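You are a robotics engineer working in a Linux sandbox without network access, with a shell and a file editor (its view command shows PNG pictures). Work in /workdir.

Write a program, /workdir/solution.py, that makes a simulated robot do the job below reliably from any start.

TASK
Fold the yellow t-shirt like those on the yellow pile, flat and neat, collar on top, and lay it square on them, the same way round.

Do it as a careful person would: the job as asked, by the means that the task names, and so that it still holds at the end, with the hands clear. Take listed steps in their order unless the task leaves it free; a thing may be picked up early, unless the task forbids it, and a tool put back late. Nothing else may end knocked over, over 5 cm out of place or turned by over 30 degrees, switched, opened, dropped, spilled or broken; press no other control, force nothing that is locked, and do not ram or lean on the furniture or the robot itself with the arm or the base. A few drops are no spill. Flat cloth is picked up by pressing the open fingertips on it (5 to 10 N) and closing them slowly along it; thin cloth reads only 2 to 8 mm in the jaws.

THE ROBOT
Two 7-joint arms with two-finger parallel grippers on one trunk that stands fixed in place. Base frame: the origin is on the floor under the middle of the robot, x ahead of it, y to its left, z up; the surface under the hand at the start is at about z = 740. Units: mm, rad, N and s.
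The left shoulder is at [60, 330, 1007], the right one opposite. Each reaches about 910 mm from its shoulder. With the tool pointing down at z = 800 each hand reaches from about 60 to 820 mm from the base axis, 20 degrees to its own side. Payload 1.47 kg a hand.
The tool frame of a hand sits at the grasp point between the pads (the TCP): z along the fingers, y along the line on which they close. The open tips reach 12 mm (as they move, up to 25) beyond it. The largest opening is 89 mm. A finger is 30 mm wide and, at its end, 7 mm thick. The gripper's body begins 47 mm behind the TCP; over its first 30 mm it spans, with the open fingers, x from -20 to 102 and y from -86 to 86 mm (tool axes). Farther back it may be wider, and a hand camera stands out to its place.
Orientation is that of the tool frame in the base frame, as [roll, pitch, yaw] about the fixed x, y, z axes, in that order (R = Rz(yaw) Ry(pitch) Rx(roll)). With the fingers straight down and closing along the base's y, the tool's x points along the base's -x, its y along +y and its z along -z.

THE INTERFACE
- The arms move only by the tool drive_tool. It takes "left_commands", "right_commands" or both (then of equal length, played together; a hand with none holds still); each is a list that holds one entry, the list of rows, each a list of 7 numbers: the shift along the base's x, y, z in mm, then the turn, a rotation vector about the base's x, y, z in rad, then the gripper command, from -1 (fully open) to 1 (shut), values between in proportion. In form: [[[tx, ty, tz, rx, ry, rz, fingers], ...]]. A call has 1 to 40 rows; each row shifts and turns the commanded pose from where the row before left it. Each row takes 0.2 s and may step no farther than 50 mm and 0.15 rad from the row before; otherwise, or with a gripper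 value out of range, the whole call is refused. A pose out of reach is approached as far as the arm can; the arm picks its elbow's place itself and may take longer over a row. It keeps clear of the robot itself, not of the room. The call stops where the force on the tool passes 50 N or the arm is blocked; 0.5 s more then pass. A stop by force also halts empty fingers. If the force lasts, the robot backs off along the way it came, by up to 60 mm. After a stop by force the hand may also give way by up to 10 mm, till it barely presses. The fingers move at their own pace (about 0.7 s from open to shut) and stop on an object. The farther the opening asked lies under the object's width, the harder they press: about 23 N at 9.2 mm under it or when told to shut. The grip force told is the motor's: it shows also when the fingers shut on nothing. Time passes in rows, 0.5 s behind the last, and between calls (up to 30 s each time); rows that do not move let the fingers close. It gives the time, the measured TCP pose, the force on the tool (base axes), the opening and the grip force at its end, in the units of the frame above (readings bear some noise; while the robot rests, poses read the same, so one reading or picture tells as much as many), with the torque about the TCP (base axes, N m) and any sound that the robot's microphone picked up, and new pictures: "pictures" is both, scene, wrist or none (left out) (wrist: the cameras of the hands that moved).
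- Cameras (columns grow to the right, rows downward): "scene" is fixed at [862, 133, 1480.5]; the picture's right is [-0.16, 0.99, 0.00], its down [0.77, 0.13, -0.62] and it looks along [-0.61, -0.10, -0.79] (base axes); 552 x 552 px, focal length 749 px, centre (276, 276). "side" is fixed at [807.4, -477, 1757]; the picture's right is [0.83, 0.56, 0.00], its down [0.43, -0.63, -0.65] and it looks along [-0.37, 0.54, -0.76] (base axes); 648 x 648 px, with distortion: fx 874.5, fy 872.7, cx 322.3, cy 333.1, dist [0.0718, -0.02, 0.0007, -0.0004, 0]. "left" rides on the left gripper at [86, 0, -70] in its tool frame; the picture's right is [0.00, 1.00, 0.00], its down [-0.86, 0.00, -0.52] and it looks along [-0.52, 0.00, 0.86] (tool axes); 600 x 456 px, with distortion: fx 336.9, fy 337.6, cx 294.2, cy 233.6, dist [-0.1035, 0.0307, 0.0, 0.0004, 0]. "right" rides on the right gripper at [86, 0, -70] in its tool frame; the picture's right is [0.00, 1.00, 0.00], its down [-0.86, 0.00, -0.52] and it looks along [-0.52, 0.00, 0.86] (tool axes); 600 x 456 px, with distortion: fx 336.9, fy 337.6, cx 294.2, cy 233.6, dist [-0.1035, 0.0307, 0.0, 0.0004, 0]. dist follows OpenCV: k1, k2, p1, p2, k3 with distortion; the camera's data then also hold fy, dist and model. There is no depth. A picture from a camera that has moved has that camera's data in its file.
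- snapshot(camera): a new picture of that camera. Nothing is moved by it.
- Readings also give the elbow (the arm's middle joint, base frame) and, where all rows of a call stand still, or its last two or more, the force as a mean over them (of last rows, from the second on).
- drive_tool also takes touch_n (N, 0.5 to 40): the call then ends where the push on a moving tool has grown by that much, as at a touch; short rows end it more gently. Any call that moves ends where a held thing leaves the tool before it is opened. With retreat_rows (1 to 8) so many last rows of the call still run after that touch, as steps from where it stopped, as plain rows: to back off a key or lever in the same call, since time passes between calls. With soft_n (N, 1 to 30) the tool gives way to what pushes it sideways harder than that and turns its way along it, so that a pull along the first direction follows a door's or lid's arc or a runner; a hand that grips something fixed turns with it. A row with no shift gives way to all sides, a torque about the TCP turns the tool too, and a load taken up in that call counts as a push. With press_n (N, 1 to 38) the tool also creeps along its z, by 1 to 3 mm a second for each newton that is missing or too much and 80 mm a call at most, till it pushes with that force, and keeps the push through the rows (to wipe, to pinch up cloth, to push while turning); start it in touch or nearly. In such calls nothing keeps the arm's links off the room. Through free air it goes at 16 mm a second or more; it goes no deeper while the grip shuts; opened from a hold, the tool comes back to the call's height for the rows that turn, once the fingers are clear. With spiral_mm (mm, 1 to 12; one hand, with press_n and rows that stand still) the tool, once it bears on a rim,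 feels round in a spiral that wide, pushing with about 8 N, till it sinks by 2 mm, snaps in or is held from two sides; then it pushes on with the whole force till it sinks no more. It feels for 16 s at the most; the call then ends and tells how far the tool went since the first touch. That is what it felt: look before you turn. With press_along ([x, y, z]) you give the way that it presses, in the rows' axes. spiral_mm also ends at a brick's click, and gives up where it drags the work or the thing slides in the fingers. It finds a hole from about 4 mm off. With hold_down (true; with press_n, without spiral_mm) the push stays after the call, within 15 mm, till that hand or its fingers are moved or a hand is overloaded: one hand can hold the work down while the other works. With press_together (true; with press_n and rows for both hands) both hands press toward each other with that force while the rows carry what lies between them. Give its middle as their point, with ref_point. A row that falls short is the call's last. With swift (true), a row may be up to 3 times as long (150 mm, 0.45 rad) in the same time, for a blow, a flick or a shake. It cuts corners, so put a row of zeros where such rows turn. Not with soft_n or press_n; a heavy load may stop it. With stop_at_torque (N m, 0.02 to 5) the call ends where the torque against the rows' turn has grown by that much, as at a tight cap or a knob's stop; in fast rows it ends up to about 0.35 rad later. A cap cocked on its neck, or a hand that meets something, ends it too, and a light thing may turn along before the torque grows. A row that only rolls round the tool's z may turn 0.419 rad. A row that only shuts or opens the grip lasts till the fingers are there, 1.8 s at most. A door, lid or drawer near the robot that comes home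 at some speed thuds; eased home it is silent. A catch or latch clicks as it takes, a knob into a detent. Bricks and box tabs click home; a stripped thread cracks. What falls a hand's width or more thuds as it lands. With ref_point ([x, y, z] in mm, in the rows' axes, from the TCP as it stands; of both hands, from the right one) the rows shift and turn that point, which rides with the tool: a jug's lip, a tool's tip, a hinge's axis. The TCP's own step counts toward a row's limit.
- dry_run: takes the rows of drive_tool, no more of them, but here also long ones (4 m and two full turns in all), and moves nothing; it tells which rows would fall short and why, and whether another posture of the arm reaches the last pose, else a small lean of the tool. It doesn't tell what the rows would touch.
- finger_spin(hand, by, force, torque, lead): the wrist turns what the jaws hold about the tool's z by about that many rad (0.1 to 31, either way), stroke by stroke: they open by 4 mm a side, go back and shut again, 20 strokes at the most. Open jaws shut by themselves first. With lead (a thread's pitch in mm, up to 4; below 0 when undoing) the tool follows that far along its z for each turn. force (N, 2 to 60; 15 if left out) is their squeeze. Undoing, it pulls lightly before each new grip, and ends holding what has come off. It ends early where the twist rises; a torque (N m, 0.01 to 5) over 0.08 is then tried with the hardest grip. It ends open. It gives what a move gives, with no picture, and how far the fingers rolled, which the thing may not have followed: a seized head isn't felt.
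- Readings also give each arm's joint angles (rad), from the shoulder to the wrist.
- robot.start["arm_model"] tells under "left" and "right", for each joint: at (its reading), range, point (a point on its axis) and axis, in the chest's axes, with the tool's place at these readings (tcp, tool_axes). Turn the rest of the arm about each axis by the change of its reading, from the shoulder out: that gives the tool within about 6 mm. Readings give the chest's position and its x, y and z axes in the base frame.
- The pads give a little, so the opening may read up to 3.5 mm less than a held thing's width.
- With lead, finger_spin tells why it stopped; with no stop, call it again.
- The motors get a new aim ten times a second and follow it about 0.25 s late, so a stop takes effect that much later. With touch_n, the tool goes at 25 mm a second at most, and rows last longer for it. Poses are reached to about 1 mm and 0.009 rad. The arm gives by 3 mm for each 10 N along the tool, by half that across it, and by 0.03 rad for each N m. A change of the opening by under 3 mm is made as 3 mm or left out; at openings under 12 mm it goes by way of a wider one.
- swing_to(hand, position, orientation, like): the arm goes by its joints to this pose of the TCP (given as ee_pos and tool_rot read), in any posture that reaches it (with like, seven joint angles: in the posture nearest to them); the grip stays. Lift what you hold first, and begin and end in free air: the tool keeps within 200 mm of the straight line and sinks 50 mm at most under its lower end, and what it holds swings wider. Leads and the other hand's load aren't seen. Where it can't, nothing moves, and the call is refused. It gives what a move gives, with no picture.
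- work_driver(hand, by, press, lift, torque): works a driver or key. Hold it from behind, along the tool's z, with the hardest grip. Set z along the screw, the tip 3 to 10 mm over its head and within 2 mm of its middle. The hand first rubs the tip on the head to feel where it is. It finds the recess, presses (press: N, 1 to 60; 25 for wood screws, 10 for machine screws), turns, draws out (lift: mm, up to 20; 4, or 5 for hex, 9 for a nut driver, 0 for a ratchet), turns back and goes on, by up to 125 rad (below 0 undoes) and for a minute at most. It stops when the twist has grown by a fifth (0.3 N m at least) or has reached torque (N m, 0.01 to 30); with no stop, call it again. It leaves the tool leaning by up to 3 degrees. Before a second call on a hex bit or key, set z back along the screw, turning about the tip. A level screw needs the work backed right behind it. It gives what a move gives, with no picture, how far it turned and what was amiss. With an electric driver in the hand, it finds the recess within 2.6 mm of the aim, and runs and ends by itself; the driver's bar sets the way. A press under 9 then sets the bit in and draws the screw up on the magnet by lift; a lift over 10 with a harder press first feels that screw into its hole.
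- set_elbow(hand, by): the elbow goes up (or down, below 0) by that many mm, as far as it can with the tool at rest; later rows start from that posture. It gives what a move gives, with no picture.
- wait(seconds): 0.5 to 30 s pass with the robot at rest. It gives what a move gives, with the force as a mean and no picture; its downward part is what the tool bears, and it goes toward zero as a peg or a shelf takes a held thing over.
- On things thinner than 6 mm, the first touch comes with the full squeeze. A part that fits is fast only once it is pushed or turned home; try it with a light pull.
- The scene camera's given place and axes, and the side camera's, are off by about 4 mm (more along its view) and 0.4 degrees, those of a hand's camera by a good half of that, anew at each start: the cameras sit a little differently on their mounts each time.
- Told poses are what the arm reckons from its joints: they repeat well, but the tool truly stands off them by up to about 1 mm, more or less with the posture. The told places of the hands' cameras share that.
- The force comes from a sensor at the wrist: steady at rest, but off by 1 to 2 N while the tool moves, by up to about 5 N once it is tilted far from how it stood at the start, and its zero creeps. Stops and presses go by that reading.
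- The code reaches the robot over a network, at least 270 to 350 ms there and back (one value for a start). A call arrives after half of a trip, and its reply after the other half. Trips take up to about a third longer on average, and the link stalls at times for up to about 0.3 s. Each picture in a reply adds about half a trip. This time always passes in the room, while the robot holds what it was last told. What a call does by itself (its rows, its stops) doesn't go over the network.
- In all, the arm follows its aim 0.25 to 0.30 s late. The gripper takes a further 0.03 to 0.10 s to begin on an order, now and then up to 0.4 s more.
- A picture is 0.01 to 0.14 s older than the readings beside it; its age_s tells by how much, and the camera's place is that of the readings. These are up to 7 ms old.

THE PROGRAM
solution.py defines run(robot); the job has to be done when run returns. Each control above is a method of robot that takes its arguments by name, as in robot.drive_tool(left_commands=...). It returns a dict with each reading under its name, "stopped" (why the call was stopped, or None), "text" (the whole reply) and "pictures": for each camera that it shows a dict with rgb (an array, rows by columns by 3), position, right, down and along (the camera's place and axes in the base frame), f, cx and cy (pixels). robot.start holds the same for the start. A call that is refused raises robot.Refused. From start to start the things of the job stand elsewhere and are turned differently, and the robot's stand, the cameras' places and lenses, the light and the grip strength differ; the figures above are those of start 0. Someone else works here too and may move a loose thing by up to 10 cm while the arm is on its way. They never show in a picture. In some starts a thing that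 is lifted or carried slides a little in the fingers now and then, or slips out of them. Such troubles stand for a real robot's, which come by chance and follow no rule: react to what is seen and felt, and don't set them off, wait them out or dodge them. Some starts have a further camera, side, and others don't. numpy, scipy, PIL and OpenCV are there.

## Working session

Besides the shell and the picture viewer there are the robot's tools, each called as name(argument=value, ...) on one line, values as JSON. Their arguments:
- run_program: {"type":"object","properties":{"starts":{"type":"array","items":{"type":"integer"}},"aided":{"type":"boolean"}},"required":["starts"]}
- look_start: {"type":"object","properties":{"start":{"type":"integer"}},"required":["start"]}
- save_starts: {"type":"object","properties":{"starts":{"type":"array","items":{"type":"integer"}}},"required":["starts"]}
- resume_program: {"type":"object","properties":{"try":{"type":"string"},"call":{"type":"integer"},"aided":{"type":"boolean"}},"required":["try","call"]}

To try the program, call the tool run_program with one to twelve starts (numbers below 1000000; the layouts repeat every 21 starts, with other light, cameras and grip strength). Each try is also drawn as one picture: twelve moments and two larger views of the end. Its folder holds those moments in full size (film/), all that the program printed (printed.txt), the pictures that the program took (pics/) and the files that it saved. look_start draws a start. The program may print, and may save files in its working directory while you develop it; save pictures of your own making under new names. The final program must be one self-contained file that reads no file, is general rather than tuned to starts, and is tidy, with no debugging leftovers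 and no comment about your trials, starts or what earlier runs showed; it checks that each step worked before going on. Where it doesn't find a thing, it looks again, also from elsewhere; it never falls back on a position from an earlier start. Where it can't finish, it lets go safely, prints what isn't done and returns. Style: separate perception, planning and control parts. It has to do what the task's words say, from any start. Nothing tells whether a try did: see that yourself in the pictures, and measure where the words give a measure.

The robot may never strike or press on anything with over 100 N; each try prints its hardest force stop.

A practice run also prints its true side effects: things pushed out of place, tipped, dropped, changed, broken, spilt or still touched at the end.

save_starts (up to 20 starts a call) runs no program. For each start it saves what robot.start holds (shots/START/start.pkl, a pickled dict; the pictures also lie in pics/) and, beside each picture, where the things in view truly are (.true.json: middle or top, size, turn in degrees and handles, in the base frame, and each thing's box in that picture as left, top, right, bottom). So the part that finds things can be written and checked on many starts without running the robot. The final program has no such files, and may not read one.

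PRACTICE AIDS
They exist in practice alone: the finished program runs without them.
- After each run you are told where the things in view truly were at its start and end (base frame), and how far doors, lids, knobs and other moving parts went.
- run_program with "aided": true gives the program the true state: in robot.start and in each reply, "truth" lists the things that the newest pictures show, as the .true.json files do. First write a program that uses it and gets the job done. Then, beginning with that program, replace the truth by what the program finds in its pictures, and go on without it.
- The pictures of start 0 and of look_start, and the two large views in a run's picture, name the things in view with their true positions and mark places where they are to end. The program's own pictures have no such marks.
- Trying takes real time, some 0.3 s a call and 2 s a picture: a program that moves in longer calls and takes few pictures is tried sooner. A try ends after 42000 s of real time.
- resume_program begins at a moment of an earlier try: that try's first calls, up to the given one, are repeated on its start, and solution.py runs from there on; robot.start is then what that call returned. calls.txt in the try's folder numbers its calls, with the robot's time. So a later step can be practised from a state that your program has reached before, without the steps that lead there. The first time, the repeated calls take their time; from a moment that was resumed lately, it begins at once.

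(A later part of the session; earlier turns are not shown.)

View /workdir/view/a.png

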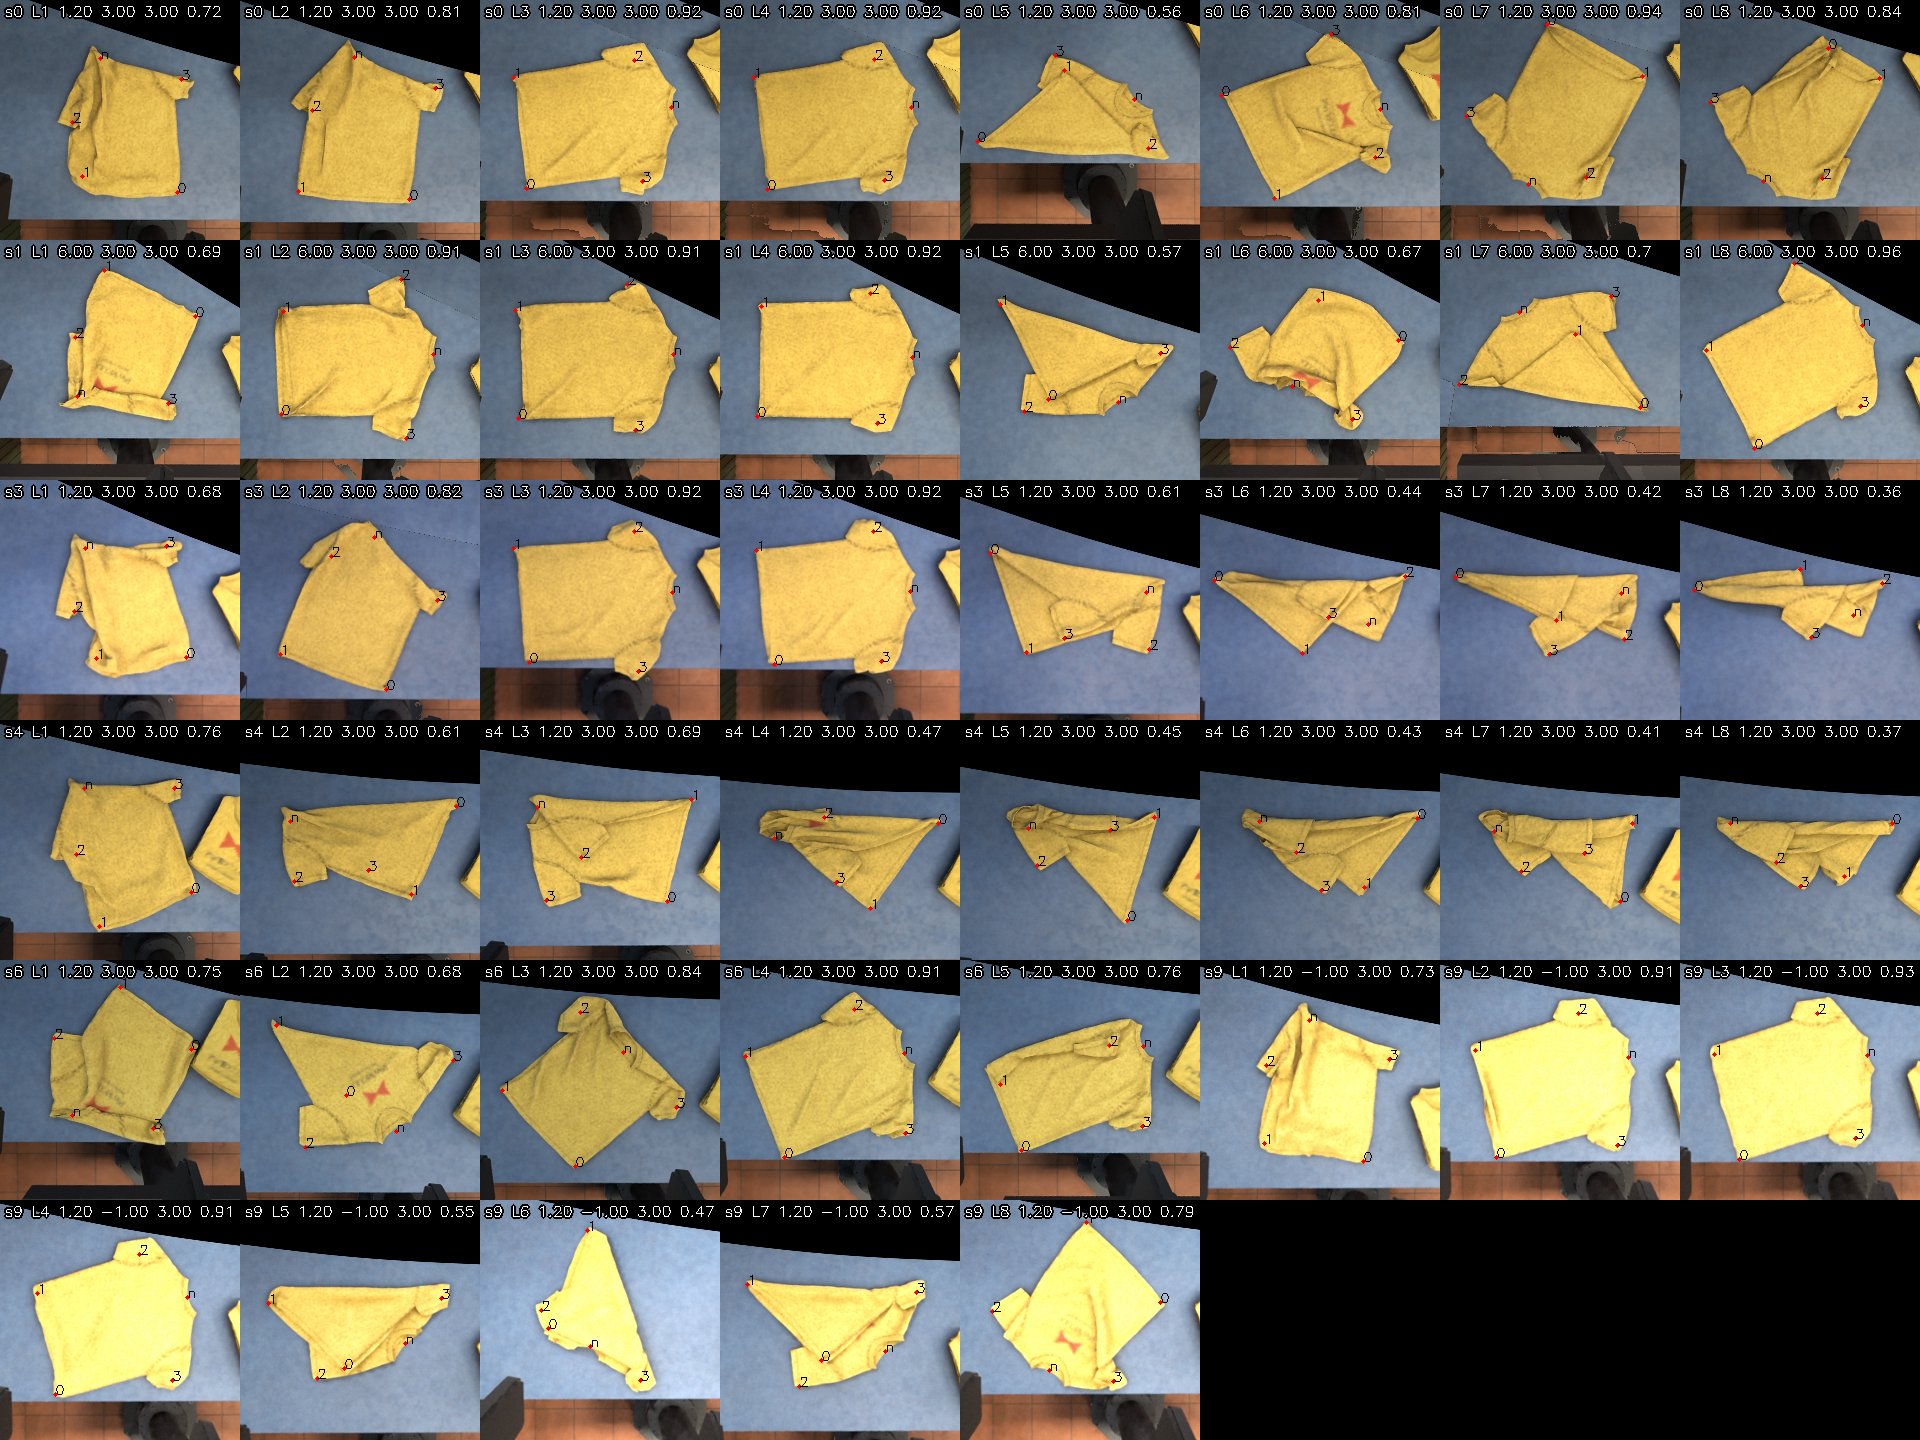

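```bash
cd /workdir && ls && wc -l src/*.py && cat src/a_head.py src/b_see.py
```

```text
__pycache__
dev
pics
runs
shots
solution.py
src
start0
view
  109 src/a_head.py
  383 src/b_see.py
  406 src/c_plan.py
  182 src/d_ctrl.py
  354 src/e_job.py
 1434 total
"""Spread the crumpled t-shirt, fold it like those on the pile and lay it on them.

Points on the table are complex numbers, x + iy in the base frame, in mm.
A shirt's own frame has u across it and v towards its collar, written u + iv.
"""
from contextlib import suppress
from dataclasses import dataclass, replace
from itertools import combinations, product

import cv2
import numpy as np
from scipy import ndimage
from scipy.spatial import cKDTree
from scipy.spatial.distance import cdist
from scipy.spatial.transform import Rotation

P = dict(arc=150, inset=12, extra=50, end=12, sleeve=0.7, takeup=10.0, takeup2=14.0, tension=3.0, layers=10.0, layers2=20.0,
         one_side=1.2, one_cross=3.0, one_carry=3.0, spine_end=20.0, spine_h=18.0, still=5, shut=7, sweep=40.0,
         fold_inset=13.0, spine_open=50.0, spine_inset=18.0, rounds=11, pace=25, slack=6.0, tip_open=40.0, rise=1.0, chunk=10)
HANDS = ("left", "right")
TABLE_Z = 740.0

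# Right half of the flat shirt's outline, from the middle of the neck to the middle of the hem.
HALF_SHIRT = np.array([-13j, 15 - 12j, 30 - 9j, 40 - 5.5j, 49 - 0.5j, 54, 58 - 2.5j, 64 - 8j, 72 - 12.5j, 90 - 20j,
                       115 - 32j, 140 - 45j, 170 - 63j, 200 - 86j, 242 - 131j, 190 - 197j, 157 - 168j, 153 - 418j, -422j])
SHIRT_LENGTH = 421.0
HEM_HALF = 152.0

# A folded shirt of the pile, about its middle, and the red bow printed on it.
PILE_HALF = 92 + 112j
BOW_PLACE = -5.0 - 11.0j
BOW_AREA = 1450.0
PILE_HEIGHT = 41.0

# The folded shirt as it lies on the table. It gets longer by the cloth that is pinched up at its spine.
PACKET_LENGTH, PACKET_HEIGHT = 215.0, 20.0


class Setback(Exception):
    """A step did not work; the job goes on from a fresh look at the shirt."""


# ======================================================================================
# Geometry
# ======================================================================================

def unit(z):
    return z / np.maximum(np.abs(z), 1e-9)


def normed(vectors):
    return vectors / np.maximum(np.linalg.norm(vectors, axis=-1, keepdims=True), 1e-9)


def dot(a, b):
    return np.sum(a * b, -1, keepdims=True)


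def pairs(z):
    """Complex points as an array of (x, y)."""
    return np.stack([np.real(z), np.imag(z)], -1)


def in_space(z, height):
    """Complex points at a height over the table as an array of (x, y, z)."""
    return np.stack(np.broadcast_arrays(np.real(z), np.imag(z), TABLE_Z + height), -1)


def mirrored(z):
    """The same place on the other half of the shirt."""
    return -np.conj(z)


def box(half):
    """Corners of the rectangle about the origin that has this corner."""
    return np.array([half, mirrored(half), -half, np.conj(half)])


def resampled(line, step):
    """Evenly spaced points along a polyline."""
    run = np.concatenate([[0], np.cumsum(np.abs(np.diff(line)))])
    at = np.arange(0, run[-1], step)
    return np.interp(at, run, line.real) + 1j * np.interp(at, run, line.imag)


@dataclass
class Frame:
    """A place on the table: its origin and the direction of its u axis. Both may be arrays."""
    origin: complex
    turn: complex

    def world(self, local):
        return self.origin + self.turn * local

    def local(self, world):
        return (world - self.origin) / self.turn

    def __getitem__(self, index):
        return Frame(self.origin[index], self.turn[index])


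def best_frame(local, world, weight=None):
    """The frame that brings the local points nearest to the world points (over the last axis)."""
    weight = np.ones(np.shape(local)[-1]) if weight is None else weight
    a = np.average(local, -1, weight)
    b = np.average(world, -1, weight)
    turn = unit(np.sum(weight * np.conj(local - a[..., None]) * (world - b[..., None]), -1))
    return Frame(b - turn * a, turn)


# ======================================================================================
# Perception
# ======================================================================================

CELL = 2.0
MAP_CORNER = 100 - 1000j
MAP_SHAPE = (550, 1000)
MAP = MAP_CORNER + CELL * (np.arange(MAP_SHAPE[0])[:, None] + 1j * np.arange(MAP_SHAPE[1]))
STEP = 2.0  # spacing of the points of an outline


def cells(z):
    """Row and column of the map for points on the table."""
    z = (z - MAP_CORNER) / CELL
    return (np.clip(np.rint(np.real(z)).astype(int), 0, MAP_SHAPE[0] - 1),
            np.clip(np.rint(np.imag(z)).astype(int), 0, MAP_SHAPE[1] - 1))


def hull_mask(points):
    mask = np.zeros(MAP_SHAPE, np.uint8)
    corners = np.stack(cells(points)[::-1], -1).astype(np.int32)
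    return cv2.fillConvexPoly(mask, cv2.convexHull(corners), 1) > 0


def morphed(mask, operation, size):
    shape = cv2.getStructuringElement(cv2.MORPH_ELLIPSE, (size, size))
    return cv2.morphologyEx(mask.astype(np.uint8), operation, shape) > 0


def depth_in(mask):
    """How far each cell lies inside the mask, in mm; below zero outside it."""
    inner = cv2.distanceTransform(mask.astype(np.uint8), cv2.DIST_L2, 5)
    outer = cv2.distanceTransform((~mask).astype(np.uint8), cv2.DIST_L2, 5)
    return CELL * np.where(mask, inner - 0.5, 0.5 - outer)


def blobs(mask, least_area):
    """Connected parts of a mask, the largest first."""
    count, labels, stats, _ = cv2.connectedComponentsWithStats(mask.astype(np.uint8))
    areas = stats[1:, cv2.CC_STAT_AREA] * CELL ** 2
    return [labels == i + 1 for i in np.argsort(-areas) if areas[i] >= least_area]


class Photo:
    """A hand camera's picture, which can be laid out on the map at any height over the table."""

    def __init__(self, picture, tcp, axes, opening):
        self.picture = picture
        self.eye = np.asarray(picture["position"], float)
        self.rgb = cv2.GaussianBlur(picture["rgb"].astype(np.float32), (0, 0), 0.7)
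        self.clear = np.ones(self.rgb.shape[:2], np.uint8)
        tip = finger_reach(opening) + 3
        for side in (-1, 1):
            finger = [(x, side * (opening / 2 + y), z) for x in (-18, 18)
                      for y, z in ((-4, tip), (12, tip), (-4, -55), (48, -55), (48, -30))]
            outline = cv2.convexHull(self.pixels(tcp + np.array(finger) @ axes.T).astype(np.int32))
            cv2.fillConvexPoly(self.clear, outline, 0)

    def pixels(self, points):
        p = self.picture
        ray = points - self.eye
        depth = np.maximum(ray @ p["along"], 1.0)
        x = np.clip(ray @ p["right"] / depth, -1.4, 1.4)
        y = np.clip(ray @ p["down"] / depth, -1.4, 1.4)
        k1, k2, p1, p2, k3 = p.get("dist", np.zeros(5))
        r2 = x * x + y * y
        gain = 1 + r2 * (k1 + r2 * (k2 + r2 * k3))
        column = p["f"] * (x * gain + 2 * p1 * x * y + p2 * (r2 + 2 * x * x)) + p["cx"]
        row = p.get("fy", p["f"]) * (y * gain + p1 * (r2 + 2 * y * y) + 2 * p2 * x * y) + p["cy"]
        return np.stack([column, row], -1).astype(np.float32)

    def top_view(self, height):
        at = self.pixels(in_space(MAP, height))
        return TopView(cv2.remap(self.rgb, at, None, cv2.INTER_LINEAR, borderMode=cv2.BORDER_REPLICATE),
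                       cv2.remap(self.clear, at, None, cv2.INTER_NEAREST) > 0)

    def hidden_by(self, corners, height):
        """The part of the table that a block with these corners covers or hides."""
        foot = self.eye[0] + 1j * self.eye[1]
        above = self.eye[2] - TABLE_Z
        return hull_mask(np.concatenate([corners, foot + (corners - foot) * above / (above - height)]))


class TopView:
    """Colours on the map, sorted into yellow cloth, red print and blue table."""

    def __init__(self, rgb, seen):
        self.rgb, self.seen = rgb, seen
        r, g, b = np.moveaxis(rgb, -1, 0) + 1.0
        self.warmth = (r - b) / (r + b)
        warm = seen & (self.warmth > 0.15) & (r > 45)
        green = g / r
        yellowish = warm & (green > 0.72) & (green < 1.1)
        usual = np.median(green[yellowish]) if yellowish.sum() > 2000 else 0.85
        self.yellow = warm & (green > 0.82 * usual) & (green < 1.1)
        self.red = warm & (green < 0.74 * usual)
        self.blue = seen & (self.warmth < -0.05) & (b > g) & (b > 45)


class Table:
    """The part of the table top that has been seen so far."""

    def __init__(self):
        self.top = np.zeros(MAP_SHAPE, bool)
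        self.margins = np.zeros(MAP_SHAPE)
        self.front = 0.0
        self.walls = -500.0, 500.0  # as far as is known, the room may end there

    def add(self, view):
        for part in blobs(morphed(view.blue, cv2.MORPH_OPEN, 11), 60000)[:1]:
            self.top = hull_mask(MAP[morphed(self.top | part, cv2.MORPH_GRADIENT, 3) & (self.top | part)])
            self.margins = depth_in(self.top)
            points = MAP[self.top]
            self.front = points.real.min()
            self.walls = min(points.imag.min(), self.walls[0]), max(points.imag.max(), self.walls[1])

    def off_walls(self, points):
        return np.minimum(np.imag(points) - self.walls[0], self.walls[1] - np.imag(points))

    def margin(self, points):
        """How far points lie inside the table's edge."""
        return self.margins[cells(points)]


def find_piles(photo, table, height=PILE_HEIGHT):
    """Frames of all that looks like a folded shirt at this height: a whole bow on a rectangle of cloth."""
    view = photo.top_view(height)
    found = []
    for bow in blobs(morphed(view.red & table.top, cv2.MORPH_CLOSE, 3), 0.7 * BOW_AREA):
        points = MAP[bow]
        if len(points) * CELL ** 2 > 1.35 * BOW_AREA or not view.seen[morphed(bow, cv2.MORPH_DILATE, 5)].all():
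            continue
        across = np.sqrt(unit(np.mean((points - points.mean()) ** 2)))
        frames = [Frame(points.mean() - turn * BOW_PLACE, turn) for turn in (across, -across)]
        lettering = (np.arange(-50, 51, 2)[:, None] + 1j * np.arange(-76, -52, 2)).ravel()
        if not all(view.seen[cells(frame.world(lettering))].mean() > 0.9 for frame in frames):
            continue
        frame = min(frames, key=lambda f: np.percentile(view.warmth[cells(f.world(lettering))], 15))
        rim = np.append(box(PILE_HALF), PILE_HALF)
        inside, outside = (cells(frame.world(resampled(rim * scale, 4))) for scale in (0.75, 1.35))
        if view.blue[inside].mean() < 0.03 and view.yellow[outside].mean() < 0.45:
            found.append(frame)
    return found


def overhang(photo, table, pile, allowed):
    """The area of the cloth on the pile that reaches farther than allowed beyond the pile's edges."""
    yellow = morphed(photo.top_view(0).yellow & table.top, cv2.MORPH_OPEN, 3)
    room = photo.hidden_by(pile.world(box(PILE_HALF + allowed * (1 + 1j))), PILE_HEIGHT + PACKET_HEIGHT)
    return sum((part & ~room).sum() * CELL ** 2 for part in blobs(yellow, 6000) if (part & room).any())


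@dataclass
class Form:
    """A shirt that lies square with its back up, flat or on its way to being folded."""
    frame: Frame
    length: float
    folded: dict  # for each side (1 or -1) that is folded in, how far its fold lies from the middle line

    @property
    def doubled(self):
        return self.length < 0.75 * SHIRT_LENGTH


class Cloth:
    """The loose shirt as it lies on the table, from one or more pictures."""

    def __init__(self, photos, table, pile):
        cloth, red, known, behind_pile = (np.zeros(MAP_SHAPE, bool) for _ in range(4))
        self.pile_corners = pile.world(box(PILE_HALF + 12 + 12j))
        self.on_table = table.margins > 12
        for photo in photos:
            view = photo.top_view(4.0)
            hidden = photo.hidden_by(self.pile_corners, PILE_HEIGHT)
            new = view.seen & ~hidden & ~known
            cloth |= new & view.yellow
            red |= new & view.red & self.on_table
            known |= new
            behind_pile |= hidden
        parts = blobs(morphed(cloth & (table.margins > -40), cv2.MORPH_OPEN, 3), 6000)
        parts = [part for part in parts if table.top[part].mean() > 0.4]
        self.found = bool(parts)
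        if not self.found:
            return
        self.mask = ndimage.binary_fill_holes(morphed(parts[0] | (red & hull_mask(MAP[parts[0]])), cv2.MORPH_CLOSE, 3))
        self.depths = depth_in(self.mask)
        self.area = self.mask.sum() * CELL ** 2
        self.middle = MAP[self.mask].mean()
        self.print_area = (red & self.mask).sum() * CELL ** 2
        self.unseen = MAP[morphed(self.mask, cv2.MORPH_DILATE, 5) & ~known & ~behind_pile]
        self.outline = self.traced()
        self.tree = cKDTree(pairs(self.outline))

    # ---- the outline

    def traced(self):
        """The outline, clockwise as seen from above."""
        contours, _ = cv2.findContours(self.mask.astype(np.uint8), cv2.RETR_EXTERNAL, cv2.CHAIN_APPROX_NONE)
        columns, rows = max(contours, key=len)[:, 0].T
        line = ndimage.gaussian_filter1d(MAP[rows, columns], 1.0, mode="wrap")
        if np.sum(np.imag(np.conj(line) * np.roll(line, -1))) > 0:
            line = line[::-1]
        line = line + 0.5j * CELL * unit(np.roll(line, -1) - np.roll(line, 1))
        return resampled(np.append(line, line[0]), STEP)

    def depth(self, points):
        """How far points lie inside the outline."""
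        return self.depths[cells(points)]

    def nearest(self, points):
        """Indices of the outline's points that are nearest to these."""
        return self.tree.query(pairs(points))[1]

    def onward(self, index, run):
        """The index of the outline's point so many mm farther clockwise."""
        return (index + np.rint(np.divide(run, STEP)).astype(int)) % len(self.outline)

    def along(self, index, run=0.0):
        """The outline's point so many mm clockwise from the one with this index."""
        return self.outline[self.onward(index, run)]

    def inward(self, index, span=16.0):
        """The direction into the cloth at a point of the outline."""
        return -1j * unit(self.along(index, span) - self.along(index, -span))

    def tips(self, least_bend=0.7):
        """Indices of the corners that stand out of the outline."""
        index = np.arange(len(self.outline))
        before, after = self.outline - self.along(index, -36), self.along(index, 36) - self.outline
        bend = -np.angle(after / before)
        peaks = bend == ndimage.maximum_filter1d(bend, 25, mode="wrap")
        return index[peaks & (bend > least_bend)]

    def edge(self, frame, side, levels):
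        """How far the cloth reaches to one side of a frame at these values of v."""
        local = frame.local(self.outline)
        near = np.abs(local.imag - np.asarray(levels)[..., None]) < 3
        return np.where(near, side * local.real, 0).max(-1)

    def end(self, frame, across):
        """The lowest v that the cloth reaches at these values of u."""
        return -self.edge(Frame(frame.origin, -1j * frame.turn), 1, across)

    # ---- the shirt's parts

    def settle(self, shape, frame):
        """Move a frame so that its shape lies on the outline; gives the misfit and the frame."""
        for _ in range(20):
            index = self.nearest(frame.world(shape))
            gaps = np.abs(self.along(index) - frame.world(shape))
            frame = best_frame(shape, self.along(index), 1 / (1 + (gaps / 6) ** 2))
        askew = np.angle(-1j * frame.turn * (shape[6:] - shape[:-6]) / self.inward(index[3:-3], 6))
        return float(np.sqrt(np.mean(gaps ** 2) + np.mean((10 * askew) ** 2))), frame

    def matches(self, shape, most):
        """Frames that lay a stretch of the shirt's upper outline on this one, as (misfit, frame); the best first."""
        runs = self.along(np.arange(len(self.outline))[:, None], STEP * np.arange(len(shape)))
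        frames = best_frame(shape, runs)
        rough = np.abs(frames[:, None].world(shape) - runs).mean(1)
        dips = np.flatnonzero(rough == ndimage.minimum_filter1d(rough, 15, mode="wrap"))
        fits = [self.settle(shape, frames[i]) for i in dips[np.argsort(rough[dips])[:8]]]
        return sorted((fit for fit in fits if fit[0] < most and self.depth(fit[1].world(CHEST)).min() > 0), key=lambda fit: fit[0])

    def neck(self):
        """The index of the middle of the neck, found by the collar or by a shoulder with its sleeve."""
        for shapes, most in (([COLLAR_SHAPE], 3.1), (SHOULDER_SHAPES, 3.7)):
            fits = [fit for shape in shapes for fit in self.matches(shape, most)]
            if fits:
                return self.nearest(min(fits, key=lambda fit: fit[0])[1].world(HALF_SHAPE[0]))
        return None

    def hem(self):
        """The hem's corners, right and left as seen with the collar upward, if the hem lies out in the open."""
        found = []
        tips = self.tips()
        for first in tips:
            for second in tips:
                right, left = self.along(first), self.along(second)
                run = STEP * ((second - first) % len(self.outline))
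                if not 1.7 * HEM_HALF < abs(right - left) < 2.2 * HEM_HALF or run > 1.2 * abs(right - left):
                    continue
                frame = Frame((right + left) / 2, unit(right - left))
                edge = frame.local(self.along(first, np.arange(0, run, 10))).imag
                up = np.arange(40, 170, 20)
                sides = np.append(frame.local(self.along(first, -up)), mirrored(frame.local(self.along(second, up))))
                misfit = max(np.abs(edge).max(), 0.7 * np.abs(sides.real - abs(right - left) / 2).max())
                if misfit < 26 and sides.imag.min() > 15:
                    found.append((misfit, right, left))
        return min(found, key=lambda hem: hem[0])[1:] if found else None

    # ---- how far the folding has come

    def form(self, meant):
        """The shirt's form, or None if it does not lie square with its back up.

        A fold looks like a tuck under the shirt, so only the folds of the form that was meant count.
        """
        if self.print_area > 150:
            return None
        if meant is None:
            forms = [self.flat_form(collar) for _, collar in self.matches(COLLAR_SHAPE, 2.8)]
        else:
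            collars = [collar for _, collar in self.matches(COLLAR_SHAPE, 4.0) if abs(np.angle(collar.turn / meant.frame.turn)) < 0.4]
            forms = [self.folded_form(frame, meant.folded) for frame in collars + [meant.frame]]
        return next((form for form in forms if form is not None), None)

    def length(self, frame):
        return -np.median(self.end(frame, np.arange(-60, 61, 15)))

    def lies_open(self, frame, side):
        """Whether one side of the trunk is spread out."""
        trunk = side * TRUNK_SIDE.real + 1j * TRUNK_SIDE.imag
        return self.depth(frame.world(trunk)).min() > -10 and self.edge(frame, side, [-280, -330, -380]).max() < HEM_HALF + 25

    def flat_form(self, collar):
        hem = self.hem()
        if hem is None:
            return None
        frame = Frame(collar.origin, -1j * unit(collar.origin - np.mean(hem)))
        askew = np.abs(np.angle(np.array([collar.turn, hem[0] - hem[1]]) / frame.turn)).max()
        if askew < 0.13 and abs(self.length(frame) - SHIRT_LENGTH) < 24 and all(self.lies_open(frame, side) for side in (1, -1)):
            return Form(frame, self.length(frame), {})
        return None

    def folded_form(self, frame, sides):
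        length = self.length(frame)
        if abs(length - SHIRT_LENGTH) > 26 and (len(sides) < 2 or abs(length - PACKET_LENGTH) > 24):
            return None
        levels = np.linspace(-55, 30 - length, 15)
        slopes = {}
        for side in sides:
            reach = self.edge(frame, side, levels)
            slope, offset = np.polyfit(levels, reach, 1)
            if np.abs(offset + slope * levels - reach).max() < 11 and abs(slope) < 0.15 and abs(reach[:4].mean() - PILE_HALF.real) < 22:
                slopes[side] = -side * slope
        if slopes:
            frame = Frame(frame.origin, frame.turn * np.exp(1j * np.mean(list(slopes.values()))))
        if not all(self.lies_open(frame, side) for side in {1, -1} - set(slopes)):
            return None
        return Form(frame, length, {side: self.edge(frame, side, levels).mean() for side in slopes})

    # ---- where to take hold

    def inner_points(self):
        """Places all round the cloth, a little inside its edge."""
        index = np.arange(0, len(self.outline), max(len(self.outline) // 10, 1))
        return self.along(index) + 25 * self.inward(index)

    def corner_grip(self, frame, side, inset):
        """A place so far (u + iv) inside a lower corner, in the frame."""
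        local = frame.local(self.outline)
        local = local[local.imag < local.imag.min() + 90]
        corner = local[np.argmax(side * local.real - local.imag)]
        reach = self.edge(frame, side, corner.imag + max(inset.imag, 18))
        return side * (reach - inset.real) + 1j * (self.end(frame, corner.real - side * max(inset.real, 18)) + inset.imag)

    def sleeve_grip(self, frame, side, inset):
        """A place so far inside the outer end of a sleeve's upper edge, in the frame."""
        local = frame.local(self.outline)
        index = np.argmax(side * local.real + P["sleeve"] * local.imag - 1e3 * ~self.on_table[cells(self.outline)])
        return frame.local(self.along(index) + inset * self.inward(index))

    def still_at(self, photo, point):
        """Whether a closer picture shows the cloth about this point where it was."""
        view = photo.top_view(4.0)
        near = (np.abs(MAP - point) < 110) & self.on_table & ~photo.hidden_by(self.pile_corners, PILE_HEIGHT)
        changed = (view.blue & (self.depths > 14)) | (view.yellow & (self.depths < -26))
        note("changed", float((near & changed).sum() * CELL ** 2))
        return (near & changed).sum() * CELL ** 2 < 900


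def both_halves(half):
    """A stretch of outline from the right half of it, which begins on the shirt's middle line."""
    return np.concatenate([mirrored(half[:0:-1]), half])


HALF_SHAPE = resampled(HALF_SHIRT, STEP)
SHIRT_SHAPE = both_halves(HALF_SHAPE)
COLLAR_SHAPE = both_halves(HALF_SHAPE[:43])
SHOULDER_SHAPES = [HALF_SHAPE[12:185], mirrored(HALF_SHAPE[184:11:-1])]
CHEST = both_halves(np.array([-190j, 50 - 170j, 60 - 110j, 55 - 60j]))
TRUNK_SIDE = np.array([-15j, 50 - 3j, 90 - 21j, 120 - 38j, 138 - 80j, 142 - 170j, 140 - 250j, 138 - 330j, 130 - 395j])
```

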